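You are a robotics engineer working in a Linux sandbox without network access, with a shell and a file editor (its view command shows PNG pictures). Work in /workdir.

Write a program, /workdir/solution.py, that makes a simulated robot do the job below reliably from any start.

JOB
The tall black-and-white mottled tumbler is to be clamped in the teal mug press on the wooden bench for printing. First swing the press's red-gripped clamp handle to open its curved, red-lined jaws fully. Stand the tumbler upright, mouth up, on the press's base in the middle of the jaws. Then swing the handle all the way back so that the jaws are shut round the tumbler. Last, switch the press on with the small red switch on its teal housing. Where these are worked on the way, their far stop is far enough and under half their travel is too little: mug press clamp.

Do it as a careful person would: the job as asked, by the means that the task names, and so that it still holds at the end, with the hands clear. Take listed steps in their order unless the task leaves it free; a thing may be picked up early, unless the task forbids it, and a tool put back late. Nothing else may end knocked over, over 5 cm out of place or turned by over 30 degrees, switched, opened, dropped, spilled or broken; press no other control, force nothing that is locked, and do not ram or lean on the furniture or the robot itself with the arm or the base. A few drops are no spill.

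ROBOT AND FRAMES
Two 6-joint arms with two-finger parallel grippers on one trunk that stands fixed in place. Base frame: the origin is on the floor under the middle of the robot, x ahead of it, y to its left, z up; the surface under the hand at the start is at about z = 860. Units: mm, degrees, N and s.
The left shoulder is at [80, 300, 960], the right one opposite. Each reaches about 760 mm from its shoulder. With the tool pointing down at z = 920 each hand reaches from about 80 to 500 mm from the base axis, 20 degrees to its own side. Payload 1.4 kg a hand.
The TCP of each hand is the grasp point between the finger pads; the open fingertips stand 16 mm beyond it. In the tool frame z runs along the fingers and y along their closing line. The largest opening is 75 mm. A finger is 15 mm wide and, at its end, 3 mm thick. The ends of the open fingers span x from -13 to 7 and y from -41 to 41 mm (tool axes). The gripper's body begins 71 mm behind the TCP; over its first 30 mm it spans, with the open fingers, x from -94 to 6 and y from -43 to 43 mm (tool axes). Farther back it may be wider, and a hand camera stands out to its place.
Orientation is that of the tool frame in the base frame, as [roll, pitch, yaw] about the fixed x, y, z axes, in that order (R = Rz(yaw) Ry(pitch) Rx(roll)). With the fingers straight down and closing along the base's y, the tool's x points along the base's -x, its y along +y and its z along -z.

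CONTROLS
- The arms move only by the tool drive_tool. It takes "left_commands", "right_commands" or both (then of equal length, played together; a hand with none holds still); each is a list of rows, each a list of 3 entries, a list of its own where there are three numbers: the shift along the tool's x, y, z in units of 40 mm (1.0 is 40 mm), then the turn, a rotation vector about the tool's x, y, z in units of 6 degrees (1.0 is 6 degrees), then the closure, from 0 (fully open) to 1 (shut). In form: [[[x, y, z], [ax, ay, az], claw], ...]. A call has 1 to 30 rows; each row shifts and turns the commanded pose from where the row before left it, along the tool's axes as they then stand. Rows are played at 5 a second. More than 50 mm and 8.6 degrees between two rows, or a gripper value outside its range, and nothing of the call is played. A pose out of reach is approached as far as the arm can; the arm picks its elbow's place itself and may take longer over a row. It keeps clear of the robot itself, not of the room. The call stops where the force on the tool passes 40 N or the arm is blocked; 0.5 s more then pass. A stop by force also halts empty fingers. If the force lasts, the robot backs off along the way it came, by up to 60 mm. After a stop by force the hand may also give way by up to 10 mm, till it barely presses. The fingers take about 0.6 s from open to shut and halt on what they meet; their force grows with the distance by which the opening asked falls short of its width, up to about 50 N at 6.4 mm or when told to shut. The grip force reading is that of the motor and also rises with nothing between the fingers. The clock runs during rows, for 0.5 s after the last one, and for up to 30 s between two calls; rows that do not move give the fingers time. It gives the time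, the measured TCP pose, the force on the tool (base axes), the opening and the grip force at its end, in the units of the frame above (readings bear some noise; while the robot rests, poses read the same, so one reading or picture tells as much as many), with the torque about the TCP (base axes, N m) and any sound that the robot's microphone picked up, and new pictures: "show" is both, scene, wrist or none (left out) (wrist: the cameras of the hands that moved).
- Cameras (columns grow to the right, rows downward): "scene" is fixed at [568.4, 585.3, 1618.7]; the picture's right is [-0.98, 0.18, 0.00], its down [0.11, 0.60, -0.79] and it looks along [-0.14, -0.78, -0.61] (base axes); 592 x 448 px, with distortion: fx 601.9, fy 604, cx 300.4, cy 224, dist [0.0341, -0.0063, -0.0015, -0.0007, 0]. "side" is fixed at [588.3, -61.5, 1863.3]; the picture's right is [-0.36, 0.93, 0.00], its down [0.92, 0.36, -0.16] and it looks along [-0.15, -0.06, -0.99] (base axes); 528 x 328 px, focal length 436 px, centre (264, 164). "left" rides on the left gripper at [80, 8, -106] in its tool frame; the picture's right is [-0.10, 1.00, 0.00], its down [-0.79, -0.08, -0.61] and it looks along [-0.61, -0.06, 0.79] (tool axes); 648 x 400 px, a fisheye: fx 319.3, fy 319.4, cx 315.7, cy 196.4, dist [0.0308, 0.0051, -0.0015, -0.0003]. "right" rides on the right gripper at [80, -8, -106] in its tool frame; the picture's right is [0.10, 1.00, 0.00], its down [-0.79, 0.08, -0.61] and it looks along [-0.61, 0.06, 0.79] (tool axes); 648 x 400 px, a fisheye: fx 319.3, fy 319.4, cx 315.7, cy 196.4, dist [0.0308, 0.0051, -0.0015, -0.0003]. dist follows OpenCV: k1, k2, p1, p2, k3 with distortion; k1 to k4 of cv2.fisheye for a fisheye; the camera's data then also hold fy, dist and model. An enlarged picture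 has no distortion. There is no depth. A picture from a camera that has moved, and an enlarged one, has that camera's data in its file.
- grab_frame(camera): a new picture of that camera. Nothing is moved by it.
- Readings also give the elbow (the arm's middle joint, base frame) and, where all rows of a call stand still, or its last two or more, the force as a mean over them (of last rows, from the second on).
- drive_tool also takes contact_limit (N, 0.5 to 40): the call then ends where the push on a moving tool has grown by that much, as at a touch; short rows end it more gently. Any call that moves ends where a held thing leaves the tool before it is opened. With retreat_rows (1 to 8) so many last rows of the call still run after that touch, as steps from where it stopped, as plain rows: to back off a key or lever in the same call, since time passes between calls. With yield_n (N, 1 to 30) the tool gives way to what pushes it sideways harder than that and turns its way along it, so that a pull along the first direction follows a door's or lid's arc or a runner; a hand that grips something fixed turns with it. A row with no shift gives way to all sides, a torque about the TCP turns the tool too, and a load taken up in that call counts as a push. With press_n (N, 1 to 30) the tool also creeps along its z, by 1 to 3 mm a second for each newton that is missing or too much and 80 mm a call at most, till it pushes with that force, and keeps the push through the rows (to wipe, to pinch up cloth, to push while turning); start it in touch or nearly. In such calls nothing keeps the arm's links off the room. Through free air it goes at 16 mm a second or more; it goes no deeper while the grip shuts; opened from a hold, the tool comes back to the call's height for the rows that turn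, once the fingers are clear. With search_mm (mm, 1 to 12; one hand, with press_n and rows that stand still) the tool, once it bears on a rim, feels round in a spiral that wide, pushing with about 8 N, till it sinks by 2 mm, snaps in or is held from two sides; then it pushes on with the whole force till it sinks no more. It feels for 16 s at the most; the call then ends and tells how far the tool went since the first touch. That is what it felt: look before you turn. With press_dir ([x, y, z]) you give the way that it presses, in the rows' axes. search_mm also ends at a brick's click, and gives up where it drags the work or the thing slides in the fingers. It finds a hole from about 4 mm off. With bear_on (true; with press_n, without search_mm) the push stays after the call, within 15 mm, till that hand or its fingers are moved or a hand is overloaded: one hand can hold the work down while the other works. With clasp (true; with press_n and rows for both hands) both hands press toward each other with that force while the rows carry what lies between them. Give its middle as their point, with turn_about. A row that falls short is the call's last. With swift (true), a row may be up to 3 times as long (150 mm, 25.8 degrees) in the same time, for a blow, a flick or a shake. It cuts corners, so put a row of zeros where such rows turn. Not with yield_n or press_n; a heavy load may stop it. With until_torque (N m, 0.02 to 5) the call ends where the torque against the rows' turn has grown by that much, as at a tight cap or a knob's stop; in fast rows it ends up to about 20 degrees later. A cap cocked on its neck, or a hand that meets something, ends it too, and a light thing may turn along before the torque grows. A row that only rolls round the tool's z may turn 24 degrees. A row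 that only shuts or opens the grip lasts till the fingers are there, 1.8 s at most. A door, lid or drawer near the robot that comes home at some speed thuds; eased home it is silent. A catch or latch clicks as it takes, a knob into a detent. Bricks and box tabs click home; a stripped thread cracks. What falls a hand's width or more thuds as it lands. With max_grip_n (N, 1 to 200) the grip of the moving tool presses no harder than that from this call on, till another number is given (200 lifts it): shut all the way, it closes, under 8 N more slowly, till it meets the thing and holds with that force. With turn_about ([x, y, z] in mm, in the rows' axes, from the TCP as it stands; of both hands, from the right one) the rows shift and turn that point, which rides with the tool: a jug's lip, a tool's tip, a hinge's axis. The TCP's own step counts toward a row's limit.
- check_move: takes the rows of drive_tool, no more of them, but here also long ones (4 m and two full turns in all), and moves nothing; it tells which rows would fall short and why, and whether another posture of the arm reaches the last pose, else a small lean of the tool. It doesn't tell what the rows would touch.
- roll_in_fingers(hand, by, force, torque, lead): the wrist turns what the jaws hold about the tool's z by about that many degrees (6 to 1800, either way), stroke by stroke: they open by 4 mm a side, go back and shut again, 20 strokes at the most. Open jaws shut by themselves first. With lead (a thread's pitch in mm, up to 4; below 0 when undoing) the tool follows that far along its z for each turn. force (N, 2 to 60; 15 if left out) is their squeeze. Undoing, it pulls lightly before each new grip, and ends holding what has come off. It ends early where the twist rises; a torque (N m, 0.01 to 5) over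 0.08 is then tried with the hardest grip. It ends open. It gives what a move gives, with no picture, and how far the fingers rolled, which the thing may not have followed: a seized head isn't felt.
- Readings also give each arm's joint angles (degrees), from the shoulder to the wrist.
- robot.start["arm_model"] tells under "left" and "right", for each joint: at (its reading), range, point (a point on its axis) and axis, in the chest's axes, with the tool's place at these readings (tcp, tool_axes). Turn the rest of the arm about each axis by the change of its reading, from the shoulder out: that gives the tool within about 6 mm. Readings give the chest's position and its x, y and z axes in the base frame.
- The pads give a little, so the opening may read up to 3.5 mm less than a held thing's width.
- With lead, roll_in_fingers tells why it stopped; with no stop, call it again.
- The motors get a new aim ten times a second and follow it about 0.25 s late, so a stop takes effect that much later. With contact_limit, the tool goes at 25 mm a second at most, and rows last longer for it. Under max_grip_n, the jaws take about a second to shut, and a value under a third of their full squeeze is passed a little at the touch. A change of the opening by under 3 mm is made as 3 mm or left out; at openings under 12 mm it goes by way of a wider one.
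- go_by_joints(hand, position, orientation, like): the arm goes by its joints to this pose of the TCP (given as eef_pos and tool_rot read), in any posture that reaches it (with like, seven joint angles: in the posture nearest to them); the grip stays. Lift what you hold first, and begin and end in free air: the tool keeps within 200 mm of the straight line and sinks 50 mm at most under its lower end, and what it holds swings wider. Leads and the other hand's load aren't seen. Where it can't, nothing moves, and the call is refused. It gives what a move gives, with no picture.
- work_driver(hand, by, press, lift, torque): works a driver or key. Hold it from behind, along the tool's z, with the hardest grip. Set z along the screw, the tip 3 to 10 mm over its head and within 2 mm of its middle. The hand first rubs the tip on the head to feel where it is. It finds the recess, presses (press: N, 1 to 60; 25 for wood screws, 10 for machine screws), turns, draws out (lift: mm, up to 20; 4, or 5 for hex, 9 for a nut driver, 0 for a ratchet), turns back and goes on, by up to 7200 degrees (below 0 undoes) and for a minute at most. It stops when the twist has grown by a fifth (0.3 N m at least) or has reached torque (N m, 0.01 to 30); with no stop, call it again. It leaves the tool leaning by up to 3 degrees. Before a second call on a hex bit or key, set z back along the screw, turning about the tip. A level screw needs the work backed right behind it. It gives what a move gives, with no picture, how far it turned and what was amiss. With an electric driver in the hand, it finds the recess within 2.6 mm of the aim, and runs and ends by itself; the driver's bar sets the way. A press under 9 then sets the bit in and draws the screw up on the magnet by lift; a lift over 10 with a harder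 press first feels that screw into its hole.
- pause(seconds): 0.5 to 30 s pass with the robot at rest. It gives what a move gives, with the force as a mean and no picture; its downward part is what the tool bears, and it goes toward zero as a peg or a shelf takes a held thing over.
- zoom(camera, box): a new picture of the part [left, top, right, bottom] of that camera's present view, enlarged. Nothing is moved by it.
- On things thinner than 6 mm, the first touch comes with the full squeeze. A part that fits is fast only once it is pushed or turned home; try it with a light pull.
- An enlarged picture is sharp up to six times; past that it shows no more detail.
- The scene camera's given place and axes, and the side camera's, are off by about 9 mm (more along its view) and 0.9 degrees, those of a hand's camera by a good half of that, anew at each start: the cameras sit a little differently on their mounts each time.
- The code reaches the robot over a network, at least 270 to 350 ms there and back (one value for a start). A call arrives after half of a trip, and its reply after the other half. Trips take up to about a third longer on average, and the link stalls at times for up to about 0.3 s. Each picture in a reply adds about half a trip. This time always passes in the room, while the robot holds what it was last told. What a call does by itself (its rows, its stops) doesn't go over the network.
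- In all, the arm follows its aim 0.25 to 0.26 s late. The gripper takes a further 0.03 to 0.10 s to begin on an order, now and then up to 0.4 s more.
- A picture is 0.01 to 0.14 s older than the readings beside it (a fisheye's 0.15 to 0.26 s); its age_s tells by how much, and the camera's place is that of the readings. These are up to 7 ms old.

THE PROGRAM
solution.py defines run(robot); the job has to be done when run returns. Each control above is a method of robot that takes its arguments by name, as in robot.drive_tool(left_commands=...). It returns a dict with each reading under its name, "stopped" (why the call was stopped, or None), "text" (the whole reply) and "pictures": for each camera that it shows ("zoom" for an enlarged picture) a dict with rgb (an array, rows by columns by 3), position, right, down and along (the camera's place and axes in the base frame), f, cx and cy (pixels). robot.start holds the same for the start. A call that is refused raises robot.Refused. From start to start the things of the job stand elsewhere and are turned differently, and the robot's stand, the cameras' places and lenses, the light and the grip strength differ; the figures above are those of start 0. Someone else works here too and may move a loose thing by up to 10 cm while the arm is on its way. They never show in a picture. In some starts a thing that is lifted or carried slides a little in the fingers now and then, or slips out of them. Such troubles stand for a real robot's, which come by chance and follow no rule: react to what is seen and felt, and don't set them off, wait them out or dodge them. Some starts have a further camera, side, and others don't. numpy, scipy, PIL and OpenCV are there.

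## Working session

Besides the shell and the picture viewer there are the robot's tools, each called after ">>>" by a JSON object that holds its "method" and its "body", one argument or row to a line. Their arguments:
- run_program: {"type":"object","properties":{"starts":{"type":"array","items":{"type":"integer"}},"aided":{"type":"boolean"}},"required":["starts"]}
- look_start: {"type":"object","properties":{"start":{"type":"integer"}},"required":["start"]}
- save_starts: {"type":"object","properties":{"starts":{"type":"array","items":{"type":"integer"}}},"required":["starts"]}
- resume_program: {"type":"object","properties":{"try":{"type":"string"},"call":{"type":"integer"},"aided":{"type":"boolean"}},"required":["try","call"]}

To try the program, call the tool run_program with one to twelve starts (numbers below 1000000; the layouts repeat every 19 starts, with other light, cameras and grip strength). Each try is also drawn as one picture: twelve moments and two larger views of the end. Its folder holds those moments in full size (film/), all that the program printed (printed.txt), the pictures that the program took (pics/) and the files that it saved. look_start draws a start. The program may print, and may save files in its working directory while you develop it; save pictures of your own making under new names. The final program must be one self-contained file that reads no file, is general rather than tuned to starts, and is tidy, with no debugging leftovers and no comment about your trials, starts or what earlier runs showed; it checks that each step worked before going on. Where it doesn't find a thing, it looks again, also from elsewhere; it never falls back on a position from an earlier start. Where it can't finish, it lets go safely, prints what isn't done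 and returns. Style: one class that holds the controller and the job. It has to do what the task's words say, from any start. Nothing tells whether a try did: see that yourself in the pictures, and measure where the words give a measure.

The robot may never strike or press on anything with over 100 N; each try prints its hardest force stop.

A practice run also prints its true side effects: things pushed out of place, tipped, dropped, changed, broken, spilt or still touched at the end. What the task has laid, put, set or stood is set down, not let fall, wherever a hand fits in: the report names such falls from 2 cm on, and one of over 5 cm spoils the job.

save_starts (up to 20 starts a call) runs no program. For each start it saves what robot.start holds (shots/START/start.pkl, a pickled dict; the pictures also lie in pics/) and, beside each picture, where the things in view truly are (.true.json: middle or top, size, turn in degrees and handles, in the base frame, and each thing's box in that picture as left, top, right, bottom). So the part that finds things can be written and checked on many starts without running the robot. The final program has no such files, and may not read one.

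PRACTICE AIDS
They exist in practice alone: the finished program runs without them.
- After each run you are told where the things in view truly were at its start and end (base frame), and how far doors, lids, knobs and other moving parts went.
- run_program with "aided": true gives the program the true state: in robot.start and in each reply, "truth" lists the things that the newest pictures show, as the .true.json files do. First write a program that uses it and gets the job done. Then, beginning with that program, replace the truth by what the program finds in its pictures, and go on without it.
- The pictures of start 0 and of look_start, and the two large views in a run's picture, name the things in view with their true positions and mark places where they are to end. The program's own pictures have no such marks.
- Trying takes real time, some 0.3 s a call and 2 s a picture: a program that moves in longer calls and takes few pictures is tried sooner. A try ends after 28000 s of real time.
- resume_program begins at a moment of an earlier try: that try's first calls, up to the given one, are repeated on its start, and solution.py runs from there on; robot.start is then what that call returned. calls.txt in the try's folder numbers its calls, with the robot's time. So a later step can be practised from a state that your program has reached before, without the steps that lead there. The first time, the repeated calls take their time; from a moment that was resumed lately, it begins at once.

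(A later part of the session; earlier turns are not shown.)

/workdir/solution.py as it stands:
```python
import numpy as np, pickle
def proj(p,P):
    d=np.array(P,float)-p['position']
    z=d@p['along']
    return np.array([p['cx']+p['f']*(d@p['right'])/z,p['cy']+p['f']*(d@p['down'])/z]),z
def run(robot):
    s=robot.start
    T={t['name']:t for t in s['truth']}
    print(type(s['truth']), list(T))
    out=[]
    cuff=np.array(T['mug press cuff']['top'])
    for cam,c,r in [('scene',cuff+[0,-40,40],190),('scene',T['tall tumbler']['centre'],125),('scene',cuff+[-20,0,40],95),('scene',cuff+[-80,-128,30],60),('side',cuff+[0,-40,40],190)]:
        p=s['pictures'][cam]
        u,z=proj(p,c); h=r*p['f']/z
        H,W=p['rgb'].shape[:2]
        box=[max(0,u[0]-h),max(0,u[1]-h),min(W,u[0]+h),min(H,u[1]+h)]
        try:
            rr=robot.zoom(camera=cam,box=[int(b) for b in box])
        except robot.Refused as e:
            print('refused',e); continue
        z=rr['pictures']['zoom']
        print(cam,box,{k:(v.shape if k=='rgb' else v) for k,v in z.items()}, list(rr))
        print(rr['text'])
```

>>> {"method": "run_program", "body": {
  "starts": [0,4,1],
  "aided": true
}}

```text
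start 0: the program ran to its end; ended at 3 s after 5 calls; force stops 0; side effects: none; picture: runs/002_start0/film.png
truly, at the start (base frame, mm): mug press clamp middle [663.0, -125.0, 928.0], turned to 0.0 degrees (shut 0.0, open 40.0); tall tumbler middle [467.0, -26.0, 965.0], turned -40.0 degrees; mug press cuff top [690.0, -160.0, 882.0], turned -90.0 degrees; mug press power switch middle [610.0, -288.0, 912.0], turned to -0.0 degrees (shut 0.0, open 44.0); jar candle middle [547.0, 412.0, 900.0], turned -12.0 degrees; badge blank middle [490.0, 100.0, 864.0], turned 90.0 degrees; craft paint bottle middle [635.0, 370.0, 907.0], turned -160.0 degrees; badge blank middle [565.0, 100.0, 864.0], turned 90.0 degrees; craft bench column 3 top drawer middle [592.0, 275.0, 706.0], slid to 0.0 (shut 0.0, open 410.0); craft bench column 4 top drawer middle [597.0, -171.0, 727.0], slid to 0.0 (shut 0.0, open 410.0); badge press middle [685.0, 230.0, 922.0], turned -90.0 degrees; badge blank middle [640.0, 100.0, 864.0], turned 90.0 degrees; mug press middle [710.0, -200.0, 935.0], turned -90.0 degrees; tag engraver start button middle [614.0, 550.0, 913.0], slid to -0.0 (shut 0.0, open 3.0); pet tag middle [480.0, 660.0, 861.0], turned -90.0 degrees; craft bench column 4 second drawer middle [597.0, -171.0, 580.0], slid to 0.0 (shut 0.0, open 410.0)
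truly, at the end (base frame, mm): mug press clamp middle [663.0, -125.0, 928.0], turned to 0.0 degrees (shut 0.0, open 40.0); tall tumbler middle [467.0, -26.0, 965.0], turned -40.0 degrees; mug press cuff top [690.0, -160.0, 882.0], turned -90.0 degrees; mug press power switch middle [610.0, -288.0, 912.0], turned to -0.0 degrees (shut 0.0, open 44.0); jar candle middle [547.0, 412.0, 900.0], turned -12.0 degrees; badge blank middle [490.0, 100.0, 864.0], turned 90.0 degrees; craft paint bottle middle [635.0, 370.0, 907.0], turned -160.0 degrees; badge blank middle [565.0, 100.0, 864.0], turned 90.0 degrees; craft bench column 3 top drawer middle [592.0, 275.0, 706.0], slid to 0.0 (shut 0.0, open 410.0); craft bench column 4 top drawer middle [597.0, -171.0, 727.0], slid to 0.0 (shut 0.0, open 410.0); badge press middle [685.0, 230.0, 922.0], turned -90.0 degrees; badge blank middle [640.0, 100.0, 864.0], turned 90.0 degrees; mug press middle [710.0, -200.0, 935.0], turned -90.0 degrees; tag engraver start button middle [614.0, 550.0, 913.0], slid to -0.0 (shut 0.0, open 3.0); pet tag middle [480.0, 660.0, 861.0], turned -90.0 degrees; craft bench column 4 second drawer middle [597.0, -171.0, 580.0], slid to 0.0 (shut 0.0, open 410.0)
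truly, parts that move: mug press clamp turns from 0 (shut) to 40 (open) degrees: 0 at the start, 0 to 0 on the way, 0 at the end; mug press power switch turns from 0 (shut) to 44 (open) degrees: -0 at the start, -0 to -0 on the way, -0 at the end; craft bench column 3 top drawer slides from 0 (shut) to 410 (open) mm: 0 at the start, 0 to 0 on the way, 0 at the end; craft bench column 4 top drawer slides from 0 (shut) to 410 (open) mm: 0 at the start, 0 to 0 on the way, 0 at the end; tag engraver start button slides from 0 (shut) to 3 (open) mm: -0 at the start, -0 to -0 on the way, -0 at the end; craft bench column 4 second drawer slides from 0 (shut) to 410 (open) mm: 0 at the start, 0 to 0 on the way, 0 at the end
loat64(389.92843404400844)] {'position': array([ 568.4,  585.3, 1618.7]), 'right': array([-0.9839,  0.1786,  0.    ]), 'down': array([ 0.1093,  0.6023, -0.7908]), 'along': array([-0.1412, -0.778 , -0.6121]), 'f': 1216.0, 'cx': 604.7, 'cy': 118.6, 'age_s': 0.031, 'rgb': (450, 592, 3)} ['stopped', 'text', '2.02 times; it has an f, cx and cy of its own', 'truth', 'pictures']
2.02 times; it has an f, cx and cy of its own
scene [np.float64(209.50305503181124), np.float64(232.57294735505093), np.float64(378.56870873894997), np.float64(401.63860106218965)] {'position': array([ 568.4,  585.3, 1618.7]), 'right': array([-0.9839,  0.1786,  0.    ]), 'down': array([ 0.1093,  0.6023, -0.7908]), 'along': array([-0.1412, -0.778 , -0.6121]), 'f': 1612.7, 'cx': 314.3, 'cy': -21.5, 'age_s': 0.093, 'rgb': (450, 592, 3)} ['stopped', 'text', '2.68 times; it has an f, cx and cy of its own', 'truth', 'pictures']
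2.68 times; it has an f, cx and cy of its own
scene [np.float64(101.32875459191361), np.float64(235.01987297110622), np.float64(216.61811641351397), np.float64(350.30923479270655)] {'position': array([ 568.4,  585.3, 1618.7]), 'right': array([-0.9839,  0.1786,  0.    ]), 'down': array([ 0.1093,  0.6023, -0.7908]), 'along': array([-0.1412, -0.778 , -0.6121]), 'f': 2369.8, 'cx': 852.5, 'cy': -43.4, 'age_s': 0.079, 'rgb': (450, 592, 3)} ['stopped', 'text', '3.94 times; it has an f, cx and cy of its own', 'truth', 'pictures']
3.94 times; it has an f, cx and cy of its own
scene [np.float64(160.6064432273924), np.float64(211.71122260598955), np.float64(225.90469558061972), np.float64(277.00947495921685)] {'position': array([ 568.4,  585.3, 1618.7]), 'right': array([-0.9839,  0.1786,  0.    ]), 'down': array([ 0.1093,  0.6023, -0.7908]), 'along': array([-0.1412, -0.778 , -0.6121]), 'f': 4123.6, 'cx': 1034.0, 'cy': 88.5, 'age_s': 0.035, 'rgb': (450, 592, 3)} ['stopped', 'text', '6.85 times; it has an f, cx and cy of its own', 'truth', 'pictures']
6.85 times; it has an f, cx and cy of its own
side [np.float64(95.71083845655761), np.float64(168.35711950917886), np.float64(275.4149266366267), 328] {'position': array([ 588.3,  -61.5, 1863.3]), 'right': array([-0.3607,  0.9327,  0.    ]), 'down': array([ 0.9199,  0.3558, -0.1646]), 'along': array([-0.1535, -0.0594, -0.9864]), 'f': 893.1, 'cx': 425.9, 'cy': -8.2, 'age_s': 0.034, 'rgb': (328, 528, 3)} ['stopped', 'text', '2.05 times; it has an f, cx and cy of its own', 'truth', 'pictures']
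2.05 times; it has an f, cx and cy of its own

start 4: the program ran to its end; ended at 2 s after 5 calls; force stops 0; side effects: none; picture: runs/002_start4/film.png
truly, at the start (base frame, mm): mug press clamp middle [663.0, -125.0, 928.0], turned to 0.0 degrees (shut 0.0, open 40.0); tall tumbler middle [534.0, -149.0, 965.0], turned -153.0 degrees; mug press cuff top [690.0, -160.0, 882.0], turned -90.0 degrees; mug press power switch middle [610.0, -288.0, 912.0], turned to -0.0 degrees (shut 0.0, open 44.0); jar candle middle [547.0, 412.0, 900.0], turned -12.0 degrees; badge blank middle [490.0, 100.0, 864.0], turned 90.0 degrees; craft paint bottle middle [635.0, 370.0, 907.0], turned -160.0 degrees; badge blank middle [565.0, 100.0, 864.0], turned 90.0 degrees; craft bench column 3 top drawer middle [592.0, 275.0, 706.0], slid to 0.0 (shut 0.0, open 410.0); craft bench column 4 top drawer middle [597.0, -171.0, 727.0], slid to 0.0 (shut 0.0, open 410.0); badge press middle [685.0, 230.0, 922.0], turned -90.0 degrees; badge blank middle [640.0, 100.0, 864.0], turned 90.0 degrees; mug press middle [710.0, -200.0, 935.0], turned -90.0 degrees; twine spool middle [717.0, 389.0, 890.0], turned -154.0 degrees; tag engraver start button middle [614.0, 550.0, 913.0], slid to -0.0 (shut 0.0, open 3.0); pet tag middle [480.0, 660.0, 861.0], turned -90.0 degrees
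truly, at the end (base frame, mm): mug press clamp middle [663.0, -125.0, 928.0], turned to 0.0 degrees (shut 0.0, open 40.0); tall tumbler middle [534.0, -149.0, 965.0], turned -153.0 degrees; mug press cuff top [690.0, -160.0, 882.0], turned -90.0 degrees; mug press power switch middle [610.0, -288.0, 912.0], turned to -0.0 degrees (shut 0.0, open 44.0); jar candle middle [547.0, 412.0, 900.0], turned -12.0 degrees; badge blank middle [490.0, 100.0, 864.0], turned 90.0 degrees; craft paint bottle middle [635.0, 370.0, 907.0], turned -160.0 degrees; badge blank middle [565.0, 100.0, 864.0], turned 90.0 degrees; craft bench column 3 top drawer middle [592.0, 275.0, 706.0], slid to 0.0 (shut 0.0, open 410.0); craft bench column 4 top drawer middle [597.0, -171.0, 727.0], slid to 0.0 (shut 0.0, open 410.0); badge press middle [685.0, 230.0, 922.0], turned -90.0 degrees; badge blank middle [640.0, 100.0, 864.0], turned 90.0 degrees; mug press middle [710.0, -200.0, 935.0], turned -90.0 degrees; twine spool middle [717.0, 389.0, 890.0], turned -154.0 degrees; tag engraver start button middle [614.0, 550.0, 913.0], slid to -0.0 (shut 0.0, open 3.0); pet tag middle [480.0, 660.0, 861.0], turned -90.0 degrees
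truly, parts that move: mug press clamp turns from 0 (shut) to 40 (open) degrees: 0 at the start, 0 to 0 on the way, 0 at the end; mug press power switch turns from 0 (shut) to 44 (open) degrees: -0 at the start, -0 to -0 on the way, -0 at the end; craft bench column 3 top drawer slides from 0 (shut) to 410 (open) mm: 0 at the start, 0 to 0 on the way, 0 at the end; craft bench column 4 top drawer slides from 0 (shut) to 410 (open) mm: 0 at the start, 0 to 0 on the way, 0 at the end; tag engraver start button slides from 0 (shut) to 3 (open) mm: -0 at the start, -0 to -0 on the way, -0 at the end
813543), np.float64(173.90907011077576), 592, 448] {'position': array([ 568.6, -671.1, 1495.4]), 'right': array([0.9948, 0.1017, 0.    ]), 'down': array([ 0.0671, -0.6562, -0.7516]), 'along': array([-0.0764,  0.7477, -0.6597]), 'f': 991.9, 'cx': 98.4, 'cy': 83.6, 'age_s': 0.08, 'rgb': (450, 592, 3)} ['stopped', 'text', '1.65 times; it has an f, cx and cy of its own', 'truth', 'pictures']
1.65 times; it has an f, cx and cy of its own
scene [np.float64(214.25976379716272), np.float64(166.25447855805257), np.float64(416.80444648673915), np.float64(368.79916124762894)] {'position': array([ 568.6, -671.1, 1495.4]), 'right': array([0.9948, 0.1017, 0.    ]), 'down': array([ 0.0671, -0.6562, -0.7516]), 'along': array([-0.0764,  0.7477, -0.6597]), 'f': 1347.8, 'cx': 263.2, 'cy': 129.2, 'age_s': 0.099, 'rgb': (450, 592, 3)} ['stopped', 'text', '2.24 times; it has an f, cx and cy of its own', 'truth', 'pictures']
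2.24 times; it has an f, cx and cy of its own
scene [np.float64(346.6628566314237), np.float64(229.9076963854588), np.float64(498.6023756657409), np.float64(381.847215419776)] {'position': array([ 568.6, -671.1, 1495.4]), 'right': array([0.9948, 0.1017, 0.    ]), 'down': array([ 0.0671, -0.6562, -0.7516]), 'along': array([-0.0764,  0.7477, -0.6597]), 'f': 1791.4, 'cx': -65.1, 'cy': -14.9, 'age_s': 0.074, 'rgb': (450, 592, 3)} ['stopped', 'text', '2.98 times; it has an f, cx and cy of its own', 'truth', 'pictures']
2.98 times; it has an f, cx and cy of its own
scene [np.float64(318.54842980966436), np.float64(340.9938847164968), np.float64(426.6499218266727), 448] {'position': array([ 568.6, -671.1, 1495.4]), 'right': array([0.9948, 0.1017, 0.    ]), 'down': array([ 0.0671, -0.6562, -0.7516]), 'along': array([-0.0764,  0.7477, -0.6597]), 'f': 2531.8, 'cx': -4.8, 'cy': -485.8, 'age_s': 0.083, 'rgb': (450, 592, 3)} ['stopped', 'text', '4.21 times; it has an f, cx and cy of its own', 'truth', 'pictures']
4.21 times; it has an f, cx and cy of its own
side [np.float64(96.0399616636118), np.float64(33.45856474321448), np.float64(270.70318377040945), np.float64(208.1217868500121)] {'position': array([ 411.1,   23.9, 1856.2]), 'right': array([-0.928 , -0.3725,  0.    ]), 'down': array([-0.363 ,  0.9044, -0.2245]), 'along': array([ 0.0836, -0.2083, -0.9745]), 'f': 844.5, 'cx': 415.8, 'cy': 245.5, 'age_s': 0.095, 'rgb': (328, 528, 3)} ['stopped', 'text', '1.87 times; it has an f, cx and cy of its own', 'truth', 'pictures']
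1.87 times; it has an f, cx and cy of its own

start 1: the program ran to its end; ended at 3 s after 5 calls; force stops 0; side effects: none; picture: runs/002_start1/film.png
truly, at the start (base frame, mm): mug press clamp middle [613.0, -125.0, 928.0], turned to 0.0 degrees (shut 0.0, open 40.0); tall tumbler middle [458.0, -238.0, 965.0], turned 12.0 degrees; mug press cuff top [640.0, -160.0, 882.0], turned -90.0 degrees; mug press power switch middle [560.0, -288.0, 912.0], turned to -0.0 degrees (shut 0.0, open 44.0); jar candle middle [497.0, 412.0, 900.0], turned -12.0 degrees; craft paint bottle middle [585.0, 370.0, 907.0], turned -160.0 degrees; badge blank middle [440.0, 100.0, 864.0], turned 90.0 degrees; craft bench column 3 top drawer middle [542.0, 275.0, 706.0], slid to 0.0 (shut 0.0, open 410.0); badge blank middle [515.0, 100.0, 864.0], turned 90.0 degrees; badge press middle [635.0, 230.0, 922.0], turned -90.0 degrees; badge blank middle [590.0, 100.0, 864.0], turned 90.0 degrees; twine spool middle [667.0, 389.0, 890.0], turned -154.0 degrees; tag engraver start button middle [564.0, 550.0, 913.0], slid to -0.0 (shut 0.0, open 3.0); cat treat box middle [592.0, -626.0, 925.0], turned 106.0 degrees; mug press middle [660.0, -200.0, 935.0], turned -90.0 degrees; craft bench column 4 top drawer middle [547.0, -171.0, 727.0], slid to 0.0 (shut 0.0, open 410.0)
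truly, at the end (base frame, mm): mug press clamp middle [613.0, -125.0, 928.0], turned to 0.0 degrees (shut 0.0, open 40.0); tall tumbler middle [458.0, -238.0, 965.0], turned 12.0 degrees; mug press cuff top [640.0, -160.0, 882.0], turned -90.0 degrees; mug press power switch middle [560.0, -288.0, 912.0], turned to -0.0 degrees (shut 0.0, open 44.0); jar candle middle [497.0, 412.0, 900.0], turned -12.0 degrees; craft paint bottle middle [585.0, 370.0, 907.0], turned -160.0 degrees; badge blank middle [440.0, 100.0, 864.0], turned 90.0 degrees; craft bench column 3 top drawer middle [542.0, 275.0, 706.0], slid to 0.0 (shut 0.0, open 410.0); badge blank middle [515.0, 100.0, 864.0], turned 90.0 degrees; badge press middle [635.0, 230.0, 922.0], turned -90.0 degrees; badge blank middle [590.0, 100.0, 864.0], turned 90.0 degrees; twine spool middle [667.0, 389.0, 890.0], turned -154.0 degrees; tag engraver start button middle [564.0, 550.0, 913.0], slid to -0.0 (shut 0.0, open 3.0); cat treat box middle [592.0, -626.0, 925.0], turned 106.0 degrees; mug press middle [660.0, -200.0, 935.0], turned -90.0 degrees; craft bench column 4 top drawer middle [547.0, -171.0, 727.0], slid to 0.0 (shut 0.0, open 410.0)
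truly, parts that move: mug press clamp turns from 0 (shut) to 40 (open) degrees: 0 at the start, 0 to 0 on the way, 0 at the end; mug press power switch turns from 0 (shut) to 44 (open) degrees: -0 at the start, -0 to -0 on the way, -0 at the end; craft bench column 3 top drawer slides from 0 (shut) to 410 (open) mm: 0 at the start, 0 to 0 on the way, 0 at the end; tag engraver start button slides from 0 (shut) to 3 (open) mm: -0 at the start, -0 to -0 on the way, -0 at the end; craft bench column 4 top drawer slides from 0 (shut) to 410 (open) mm: 0 at the start, 0 to 0 on the way, 0 at the end
559066424926), 448] {'position': array([ 625. , -572.8, 1694.8]), 'right': array([0.9137, 0.4064, 0.    ]), 'down': array([ 0.3308, -0.7439, -0.5807]), 'along': array([-0.236 ,  0.5306, -0.8141]), 'f': 1166.2, 'cx': 63.5, 'cy': 19.1, 'age_s': 0.114, 'rgb': (450, 592, 3)} ['stopped', 'text', '1.94 times; it has an f, cx and cy of its own', 'truth', 'pictures']
1.94 times; it has an f, cx and cy of its own
scene [np.float64(195.388455755199), np.float64(219.91421210047406), np.float64(380.88820965906433), np.float64(405.4139660043394)] {'position': array([ 625. , -572.8, 1694.8]), 'right': array([0.9137, 0.4064, 0.    ]), 'down': array([ 0.3308, -0.7439, -0.5807]), 'along': array([-0.236 ,  0.5306, -0.8141]), 'f': 1465.2, 'cx': 327.1, 'cy': 12.0, 'age_s': 0.109, 'rgb': (450, 592, 3)} ['stopped', 'text', '2.43 times; it has an f, cx and cy of its own', 'truth', 'pictures']
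2.43 times; it has an f, cx and cy of its own
scene [np.float64(348.72602392168596), np.float64(255.91032894684793), np.float64(483.3716326200082), np.float64(390.55593764517016)] {'position': array([ 625. , -572.8, 1694.8]), 'right': array([0.9137, 0.4064, 0.    ]), 'down': array([ 0.3308, -0.7439, -0.5807]), 'along': array([-0.236 ,  0.5306, -0.8141]), 'f': 2019.3, 'cx': -89.5, 'cy': -103.9, 'age_s': 0.115, 'rgb': (450, 592, 3)} ['stopped', 'text', '3.35 times; it has an f, cx and cy of its own', 'truth', 'pictures']
3.35 times; it has an f, cx and cy of its own
scene [np.float64(297.6682463824151), np.float64(344.7250604616691), np.float64(387.5339822848491), np.float64(434.59079636410314)] {'position': array([ 625. , -572.8, 1694.8]), 'right': array([0.9137, 0.4064, 0.    ]), 'down': array([ 0.3308, -0.7439, -0.5807]), 'along': array([-0.236 ,  0.5306, -0.8141]), 'f': 3037.3, 'cx': 86.3, 'cy': -602.9, 'age_s': 0.087, 'rgb': (450, 592, 3)} ['stopped', 'text', '5.05 times; it has an f, cx and cy of its own', 'truth', 'pictures']
5.05 times; it has an f, cx and cy of its own
side [np.float64(296.5761383920877), np.float64(79.48810994678011), np.float64(425.36290601277415), np.float64(208.27487756746655)] {'position': array([ 289.6, -133.6, 2235.7]), 'right': array([ 0.6771, -0.7359,  0.    ]), 'down': array([-0.731 , -0.6725, -0.1158]), 'along': array([ 0.0852,  0.0784, -0.9933]), 'f': 1145.7, 'cx': 18.6, 'cy': 216.1, 'age_s': 0.086, 'rgb': (328, 528, 3)} ['stopped', 'text', '2.54 times; it has an f, cx and cy of its own', 'truth', 'pictures']
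2.54 times; it has an f, cx and cy of its own
```

```bash
cd /workdir; ls runs/002_start0 runs/002_start0/pics; cat > dev/mont.py <<'E'
import sys
from PIL import Image
out=sys.argv[1]; cols=int(sys.argv[2]); fs=sys.argv[3:]
ims=[Image.open(f).convert('RGB') for f in fs]
w=max(i.width for i in ims); h=max(i.height for i in ims)
W=Image.new('RGB',(w*cols,h*((len(ims)+cols-1)//cols)))
for k,i in enumerate(ims): W.paste(i,((k%cols)*w,(k//cols)*h))
W.save(out)
E
python3 dev/mont.py /tmp/a.png 3 runs/002_start0/pics/00[1-4]_zoom.png runs/002_start4/pics/00[1-4]_zoom.png runs/002_start1/pics/00[1-4]_zoom.png
```

```text
runs/002_start0:
calls.txt
film
film.png
pics
printed.txt
solution.py

runs/002_start0/pics:
000_left.json
000_left.png
000_right.json
000_right.png
000_scene.json
000_scene.png
000_side.json
000_side.png
001_zoom.json
001_zoom.png
002_zoom.json
002_zoom.png
003_zoom.json
003_zoom.png
004_zoom.json
004_zoom.png
005_zoom.json
005_zoom.png
```

View /tmp/a.png

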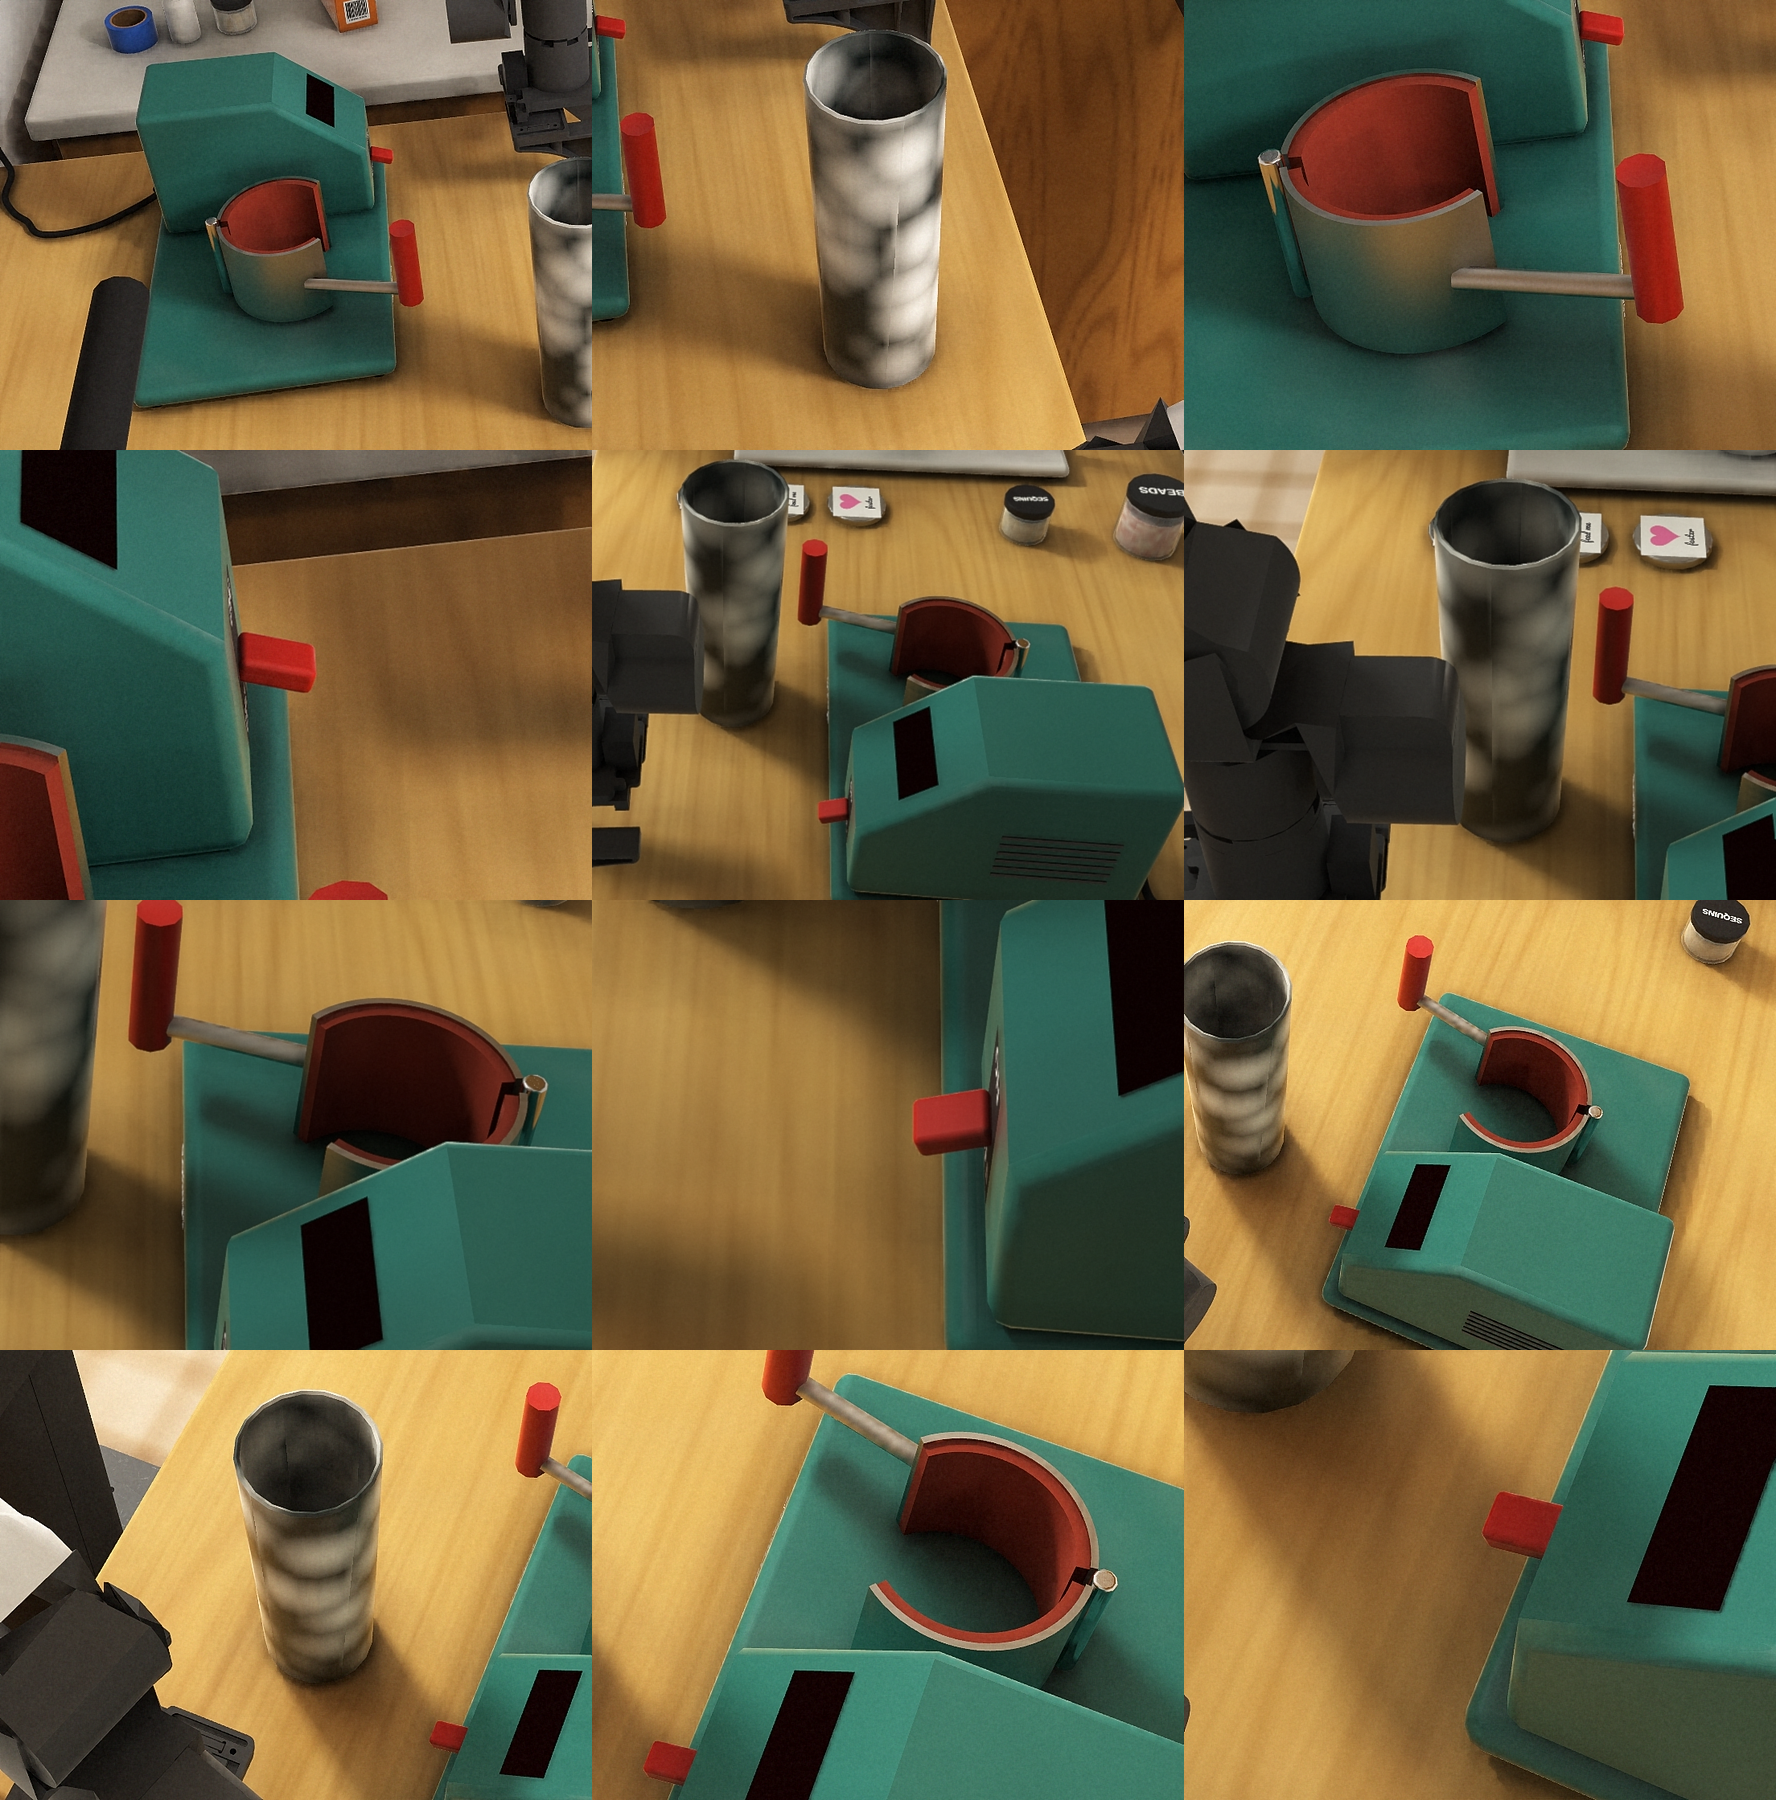

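```bash
cd /workdir; cat > dev/kin.py <<'E'
import numpy as np, pickle
from scipy.spatial.transform import Rotation as Rot
def rv(v):
    v=np.asarray(v,float); a=np.linalg.norm(v)
    if a<1e-12: return np.eye(3)
    k=v/a; K=np.array([[0,-k[2],k[1]],[k[2],0,-k[0]],[-k[1],k[0],0]])
    return np.eye(3)+np.sin(a)*K+(1-np.cos(a))*K@K
def lg(R): return Rot.from_matrix(R).as_rotvec()
def aim(yaw,pitch,roll=0):
    y,p=np.radians([yaw,pitch])
    z=np.array([np.cos(y)*np.cos(p),np.sin(y)*np.cos(p),-np.sin(p)]); yy=np.array([-np.sin(y),np.cos(y),0])
    return np.column_stack([np.cross(yy,z),yy,z])@rv([0,0,np.radians(roll)])
class Arm:
    def __init__(s,start,side):
        m=start['arm_model'][side]; k=[0,1,3,4,5,6]
        c=np.array(start['chest position'])
        s.q0=np.radians(m['at'])[k]; s.lim=np.radians(m['range'])[k]
        s.pt=np.array(m['point'])[k]+c; s.ax=np.array(m['axis'])[k]; s.ax/=np.linalg.norm(s.ax,axis=1)[:,None]
        s.tcp=np.array(m['tcp'])+c; u,_,v=np.linalg.svd(np.array(m['tool_axes']).T); s.R0=u@v
    def fk(s,q):
        R=np.eye(3); t=np.zeros(3); P=[];A=[]
        for i in range(6):
            P.append(R@s.pt[i]+t); A.append(R@s.ax[i])
            Ri=rv(s.ax[i]*(q[i]-s.q0[i])); t=R@(s.pt[i]-Ri@s.pt[i])+t; R=R@Ri
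        return R@s.tcp+t,R@s.R0,np.array(P),np.array(A)
    def ik(s,p,R,q=None):
        q=s.q0.copy() if q is None else q.copy()
        for it in range(100):
            p1,R1,P,A=s.fk(q)
            e=np.r_[p-p1,200*lg(R@R1.T)]
            if np.linalg.norm(e)<0.05: break
            J=np.vstack([np.cross(A,p1-P).T,200*A.T])
            dq=np.linalg.solve(J.T@J+25*np.eye(6),J.T@e)
            dq*=min(1,0.3/np.abs(dq).max())
            q=np.clip(q+dq,s.lim[:,0],s.lim[:,1])
        return q,np.linalg.norm(e)
if __name__=='__main__':
    st=pickle.load(open('shots/0/start.pkl','rb'))
    a=Arm(st,'right')
    np.set_printoptions(precision=0,suppress=True,linewidth=200)
    for z in (960,990):
      for th in (0,10,20,30):
        print('z',z,'pitch',th)
        for r in (200,230,260,300,400,560,650,690):
            q,e=a.ik(np.array([60+r,-300,z]),aim(0,th))
            print('   ',r,np.degrees(q),round(e,1),end=';')
        print()
E
python3 dev/kin.py
```

```text
z 960 pitch 0
    200 [  0. -88. 169.  51.  90.   0.] 181.1;    230 [  0. -88. 175.   8.  90.   0.] 24.4;    260 [  0. -79. 175. -16.  90.   0.] 85.4;    300 [  0. -33. 175. -58.  90.   0.] 53.7;    400 [  0.   3. 161. -74.  90.   0.] 0.0;    560 [  0.  29. 122. -61.  90.   0.] 0.0;    650 [  0.  44.  95. -49.  90.   0.] 0.0;    690 [  0.  52.  80. -42.  90.   0.] 0.0;
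z 960 pitch 10
    200 [  0. -88. 171.  34.  90.   0.] 79.0;    230 [  0. -85. 174.  11.  90.   0.] 0.0;    260 [  0. -65. 175.  -9.  90.   0.] 0.0;    300 [  0. -41. 172. -30.  90.   0.] 0.0;    400 [  0.  -6. 155. -48.  90.   0.] 0.0;    560 [  0.  25. 117. -41.  90.   0.] 0.0;    650 [  0.  42.  89. -30.  90.   0.] 0.0;    690 [  0.  50.  73. -23.  90.   0.] 0.0;
z 960 pitch 20
    200 [  0. -85. 165.  29.  90.   0.] 0.0;    230 [  0. -71. 166.  15.  90.   0.] 0.0;    260 [  0. -57. 165.   2.  90.   0.] 0.0;    300 [  0. -40. 162. -12.  90.   0.] 0.0;    400 [  0.  -9. 146. -27.  90.   0.] 0.0;    560 [  0.  24. 108. -22.  90.   0.] 0.0;    650 [  0.  42.  78. -10.  90.   0.] 0.0;    690 [ 0. 53. 60. -2. 90.  0.] 0.0;
z 960 pitch 30
    200 [  0. -70. 158.  32.  90.   0.] 0.0;    230 [  0. -59. 158.  22.  90.   0.] 0.0;    260 [  0. -49. 156.  13.  90.   0.] 0.0;    300 [  0. -35. 152.   3.  90.   0.] 0.0;    400 [  0.  -8. 136.  -8.  90.   0.] 0.0;    560 [ 0. 26. 96. -2. 90.  0.] 0.0;    650 [ 0. 47. 62. 11. 90.  0.] 0.0;    690 [ 0. 63. 33. 25. 90.  0.] 0.0;
z 990 pitch 0
    200 [  0. -88. 169.  40.  90.   0.] 135.7;    230 [  0. -88. 175.  10.  90.   0.] 29.9;    260 [  0. -73. 175. -14.  90.   0.] 22.6;    300 [  0. -45. 175. -40.  90.   0.] 1.7;    400 [  0.  -6. 158. -62.  90.   0.] 0.0;    560 [  0.  25. 120. -55.  90.   0.] 0.0;    650 [  0.  40.  93. -44.  90.   0.] 0.0;    690 [  0.  49.  79. -37.  90.   0.] 0.0;
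z 990 pitch 10
    200 [  0. -88. 166.  29.  90.   0.] 29.5;    230 [  0. -81. 168.  13.  90.   0.] 0.0;    260 [  0. -66. 168.  -2.  90.   0.] 0.0;    300 [  0. -47. 166. -19.  90.   0.] 0.0;    400 [  0. -13. 151. -38.  90.   0.] 0.0;    560 [  0.  21. 114. -35.  90.   0.] 0.0;    650 [  0.  39.  86. -25.  90.   0.] 0.0;    690 [  0.  48.  70. -18.  90.   0.] 0.0;
z 990 pitch 20
    200 [  0. -80. 158.  31.  90.   0.] 0.0;    230 [  0. -69. 159.  20.  90.   0.] 0.0;    260 [  0. -58. 159.   9.  90.   0.] 0.0;    300 [  0. -43. 156.  -3.  90.   0.] 0.0;    400 [  0. -13. 141. -18.  90.   0.] 0.0;    560 [  0.  21. 104. -15.  90.   0.] 0.0;    650 [ 0. 40. 74. -5. 90.  0.] 0.0;    690 [ 0. 52. 54.  4. 90.  0.] 0.0;
z 990 pitch 30
    200 [  0. -67. 151.  36.  90.   0.] 0.0;    230 [  0. -58. 151.  27.  90.   0.] 0.0;    260 [  0. -49. 149.  19.  90.   0.] 0.0;    300 [  0. -37. 146.  11.  90.   0.] 0.0;    400 [  0. -11. 131.  -0.  90.   0.] 0.0;    560 [ 0. 24. 92.  4. 90.  0.] 0.0;    650 [ 0. 47. 56. 18. 90.  0.] 0.0;    690 [ 0. 71.  9. 40. 90.  0.] 3.2;
```

```bash
cd /workdir; cat > dev/base.py <<'E'
import numpy as np, pickle
from scipy.spatial.transform import Rotation as Rot
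np.set_printoptions(precision=1,suppress=True,linewidth=200)
def rv(v): return Rot.from_rotvec(v).as_matrix()
def lg(R): return Rot.from_matrix(R).as_rotvec()
def aim(yaw,pitch,roll=0):
    y,p=np.radians([yaw,pitch])
    z=np.array([np.cos(y)*np.cos(p),np.sin(y)*np.cos(p),-np.sin(p)]); yy=np.array([-np.sin(y),np.cos(y),0])
    return np.column_stack([np.cross(yy,z),yy,z])@rv([0,0,np.radians(roll)])
def proj(p,P):
    d=np.array(P,float)-p['position']; z=d@p['along']
    return np.array([p['cx']+p['f']*(d@p['right'])/z,p['cy']+p['f']*(d@p['down'])/z]),z
class B:
    def __init__(s,robot):
        s.r=robot; s.last=robot.start; s.cmd={h:s.pose(h) for h in('left','right')}; s.claw={'left':0,'right':0}; s.log=[]
    def pose(s,h): return np.array(s.last[h+'_eef_pos']),Rot.from_euler('xyz',s.last[h+'_tool_rot'],degrees=True).as_matrix()
    def truth(s,n):
        for t in s.last.get('truth',[]):
            if t['name']==n: return t
    def go(s,h,p=None,R=None,step=25,claw=None,tag='',hold=0,**kw):
        p0,R0=s.cmd[h]; p=p0 if p is None else np.array(p,float); R=R0 if R is None else R
        if claw is not None: s.claw[h]=claw
        w=lg(R0.T@R); n=max(1,int(np.ceil(max(np.linalg.norm(p-p0)/step,np.degrees(np.linalg.norm(w))/6))))
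        rows=[]
        for i in range(n):
            Ri=R0@rv(w*i/n)
            rows.append([list(Ri.T@(p-p0)/n/40),list(np.degrees(w)/n/6),s.claw[h]])
        rows+=[[[0,0,0],[0,0,0],s.claw[h]]]*hold
        s.last=s.r.drive_tool(**{h+'_commands':rows},**kw); s.cmd[h]=(p,R)
        s.rep(h,tag)
        return s.last
    def rep(s,h,tag=''):
        L=s.last; pm,Rm=s.pose(h); p,R=s.cmd[h]
        print(tag,h[0],'t%.1f'%L['clock'],'cmd',p,'err',pm-p,np.degrees(lg(Rm@R.T)),'F',np.array(L[h+'_contact_force']),'open',L[h+'_opening'],L[h+'_gripper_force'],'q',np.array(L[h+'_joint angles'])[[0,1,3,4,5,6]],L['stopped'] or '')
        s.log.append((tag,h,s.cmd[h],L))
    def zoom(s,cam,c,r,tag=''):
        p=s.r.start['pictures'][cam]
        u,z=proj(p,c); h=r*p['f']/z; H,W=p['rgb'].shape[:2]
        box=[max(0,u[0]-h),max(0,u[1]-h*.76),min(W,u[0]+h),min(H,u[1]+h*.76)]
        try: L=s.r.zoom(camera=cam,box=[int(b) for b in box]); s.log.append((tag,cam,None,L))
        except s.r.Refused as e: print('refused',e)
    def save(s): pickle.dump(s.log,open('log.pkl','wb'))
E
cat dev/base.py > solution.py; cat >> solution.py <<'E'
def run(robot):
    b=B(robot); h='right'
    b.go(h,hold=1,tag='null'); b.go(h,hold=1,tag='null')
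    b.go(h,[380,-300,1000],aim(0,80),tag='up')
    b.go(h,[400,-300,1000],aim(0,18),tag='horiz',show='both')
    print(b.last['text'])
    b.go(h,tag='null'); b.go(h,tag='null',hold=4)
    b.zoom('scene',[330,-300,1030],170); b.zoom('side',[330,-300,1030],200)
    for d in (1,1,1,1,2,2,2,-1,-1,-1,-1,-2,-2,-2):
        b.go(h,b.cmd[h][0]+[0,d,0],tag='y%+d'%d)
    for d in (2,2,2,2,4,-2,-2,-2,-2,-4):
        b.go(h,b.cmd[h][0]+[0,0,d],tag='z%+d'%d)
    b.go(h,[470,-230,980],aim(10,18),tag='a',show='wrist')
    b.go(h,[560,-190,980],aim(12.5,18),tag='b',show='both')
    b.zoom('scene',[490,-200,1000],170); b.zoom('side',[490,-200,1000],200)
    b.go(h,claw=1,hold=4,tag='shut',show='wrist')
    b.zoom('scene',[490,-200,1000],170); b.zoom('side',[490,-200,1000],200)
    h='left'
    b.go(h,[380,300,1000],aim(0,80),tag='up')
    b.go(h,[380,300,1050],aim(0,45),tag='up')
    b.go(h,[400,200,1120],aim(-50,55),tag='look',show='wrist')
    b.save()
E
```

```text
(no output)
```

>>> {"method": "run_program", "body": {
  "starts": [0],
  "aided": true
}}

```text
start 0: the program ran to its end; ended at 52 s after 42 calls; force stops 0; side effects: none; picture: runs/003_start0/film.png
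truly, at the start (base frame, mm): mug press clamp middle [663.0, -125.0, 928.0], turned to 0.0 degrees (shut 0.0, open 40.0); tall tumbler middle [467.0, -26.0, 965.0], turned -40.0 degrees; mug press cuff top [690.0, -160.0, 882.0], turned -90.0 degrees; mug press power switch middle [610.0, -288.0, 912.0], turned to -0.0 degrees (shut 0.0, open 44.0); jar candle middle [547.0, 412.0, 900.0], turned -12.0 degrees; badge blank middle [490.0, 100.0, 864.0], turned 90.0 degrees; craft paint bottle middle [635.0, 370.0, 907.0], turned -160.0 degrees; badge blank middle [565.0, 100.0, 864.0], turned 90.0 degrees; craft bench column 3 top drawer middle [592.0, 275.0, 706.0], slid to 0.0 (shut 0.0, open 410.0); craft bench column 4 top drawer middle [597.0, -171.0, 727.0], slid to 0.0 (shut 0.0, open 410.0); badge press middle [685.0, 230.0, 922.0], turned -90.0 degrees; badge blank middle [640.0, 100.0, 864.0], turned 90.0 degrees; mug press middle [710.0, -200.0, 935.0], turned -90.0 degrees; tag engraver start button middle [614.0, 550.0, 913.0], slid to -0.0 (shut 0.0, open 3.0); pet tag middle [480.0, 660.0, 861.0], turned -90.0 degrees; craft bench column 4 second drawer middle [597.0, -171.0, 580.0], slid to 0.0 (shut 0.0, open 410.0)
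truly, at the end (base frame, mm): mug press clamp middle [663.0, -125.0, 928.0], turned to 0.0 degrees (shut 0.0, open 40.0); tall tumbler middle [467.0, -26.0, 965.0], turned -40.0 degrees; mug press cuff top [690.0, -160.0, 882.0], turned -90.0 degrees; mug press power switch middle [610.0, -288.0, 912.0], turned to -0.0 degrees (shut 0.0, open 44.0); mug press middle [710.0, -200.0, 935.0], turned -90.0 degrees; craft bench column 4 top drawer middle [597.0, -171.0, 727.0], slid to 0.0 (shut 0.0, open 410.0); badge blank middle [490.0, 100.0, 864.0], turned 90.0 degrees; badge blank middle [565.0, 100.0, 864.0], turned 90.0 degrees; badge blank middle [640.0, 100.0, 864.0], turned 90.0 degrees; jar candle middle [547.0, 412.0, 900.0], turned -12.0 degrees; badge press lever middle [741.0, 230.0, 1084.0], turned to -0.0 degrees (shut 0.0, open 65.0); craft paint bottle middle [635.0, 370.0, 907.0], turned -160.0 degrees; sequin pot middle [798.0, 76.0, 880.0], turned -177.0 degrees; badge press middle [685.0, 230.0, 922.0], turned -90.0 degrees; craft bench column 4 second drawer middle [597.0, -171.0, 580.0], slid to 0.0 (shut 0.0, open 410.0); mug press cord middle [922.0, -344.0, 891.0]
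truly, parts that move: mug press clamp turns from 0 (shut) to 40 (open) degrees: 0 at the start, 0 to 0 on the way, 0 at the end; mug press power switch turns from 0 (shut) to 44 (open) degrees: -0 at the start, -0 to -0 on the way, -0 at the end; craft bench column 3 top drawer slides from 0 (shut) to 410 (open) mm: 0 at the start, 0 to 0 on the way, 0 at the end; craft bench column 4 top drawer slides from 0 (shut) to 410 (open) mm: 0 at the start, 0 to 0 on the way, 0 at the end; tag engraver start button slides from 0 (shut) to 3 (open) mm: -0 at the start, -0 to -0 on the way, -0 at the end; craft bench column 4 second drawer slides from 0 (shut) to 410 (open) mm: 0 at the start, 0 to 0 on the way, 0 at the end; badge press lever turns from 0 (shut) to 65 (open) degrees: -0 at the start, -0 to -0 on the way, -0 at the end
 q [  0.9 -31.1 150.7 -11.3  90.9   0.3] 
y-2 r t25.9 cmd [ 400. -300. 1000.] err [0.8 0.5 0.2] [-0.   0.3 -0. ] F [2.4 1.8 1. ] open 75.1 0.1 q [  0.2 -31.1 150.7 -11.3  90.2   0.1] 
z+2 r t27.0 cmd [ 400. -300. 1002.] err [ 0.6  0.5 -0.5] [ 0.   0.1 -0. ] F [ 0.6 -0.7 -1.2] open 75.1 0.0 q [  0.2 -31.3 150.7 -11.2  90.1   0.1] 
z+2 r t28.0 cmd [ 400. -300. 1004.] err [ 0.1  0.4 -3.5] [0.  0.3 0.1] F [ 0.4  1.7 -1.3] open 75.1 0.1 q [  0.1 -31.3 150.6 -11.   90.    0. ] 
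z+2 r t29.1 cmd [ 400. -300. 1006.] err [-1.2  0.6 -4.7] [0.  0.5 0.1] F [ 2.1 -0.1 -3.6] open 75.1 0.1 q [  0.1 -31.7 150.4 -10.2  90.    0. ] 
z+2 r t30.1 cmd [ 400. -300. 1008.] err [ 0.   0.7 -3. ] [0.  0.2 0.1] F [ 1.1 -0.5 -2.8] open 75.1 0.0 q [  0.1 -31.7 149.9 -10.   90.1   0. ] 
z+4 r t31.1 cmd [ 400. -300. 1012.] err [-0.3  0.6 -4.7] [0.  0.4 0.1] F [-1.6  0.7 -3.7] open 75.1 0.1 q [  0.1 -31.9 149.2  -8.9  90.    0. ] 
z-2 r t32.2 cmd [ 400. -300. 1010.] err [-0.3  0.6 -2.7] [0.  0.4 0.1] F [-0.2  0.4 -0.9] open 75.1 0.0 q [  0.1 -31.9 149.3  -9.   90.    0. ] 
z-2 r t33.2 cmd [ 400. -300. 1008.] err [ 0.   0.9 -0.2] [0.  0.2 0.1] F [ 0.1 -0.3  0. ] open 75.1 0.0 q [  0.1 -31.9 149.3  -9.1  90.    0. ] 
z-2 r t34.3 cmd [ 400. -300. 1006.] err [0.1 1.1 1.9] [0.  0.1 0.2] F [1.1 0.7 1.5] open 75.1 0.0 q [  0.2 -31.9 149.3  -9.3  90.    0. ] 
z-2 r t35.3 cmd [ 400. -300. 1004.] err [0.2 1.1 3.1] [ 0.  -0.1  0.2] F [-0.9 -0.3  2.2] open 75.1 0.0 q [  0.2 -31.9 149.8  -9.9  90.    0. ] 
z-4 r t36.3 cmd [ 400. -300. 1000.] err [-0.1  0.2  3.6] [ 0.  -0.1  0.1] F [1.1 2.5 2.9] open 75.1 0.0 q [  0.  -31.7 150.5 -11.   90.    0. ] 
a r t38.2 cmd [ 470. -230.  980.] err [-3.3 -3.2 -3.8] [-0.1  0.7 -0.6] F [-4.9 -2.  -0.6] open 75.1 0.0 q [  9.3  -8.7 142.4 -25.   89.8  -0.1] 
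b r t40.0 cmd [ 560. -190.  980.] err [-0.4 -2.4  3.1] [ 0.1 -0.8 -0.4] F [-5.5 -1.6 -1. ] open 75.1 0.1 q [ 12.2  11.8 121.  -25.6  90.1   0. ] 
shut r t43.7 cmd [ 560. -190.  980.] err [ 0.4 -1.7  2.5] [ 0.1 -0.4 -0.2] F [-2.2 -1.5  0.5] open 0.0 35.3 q [ 12.2  12.  120.5 -24.9  89.8  -0.1] 
up l t46.7 cmd [ 380.  300. 1000.] err [ 0.7  2.  -4.9] [0.2 0.7 0.1] F [ 6.4 -0.2  1.6] open 75.1 0.0 q [-0.2 11.8 87.2 71.7 90.1 -0.2] 
up l t48.8 cmd [ 380.  300. 1050.] err [-0.1  0.5  0.1] [0.  0.4 0. ] F [4.2 0.  4.1] open 75.1 0.1 q [ -0.1 -19.  113.1  41.3  90.   -0.1] 
look l t51.4 cmd [ 400.  200. 1120.] err [-0.2  2.   0.2] [-0.  -0.3  0.6] F [-4.   0.3 -5.3] open 75.1 0.1 q [  9.9   6.6  67.6  77.1  68.6 -34. ]
```

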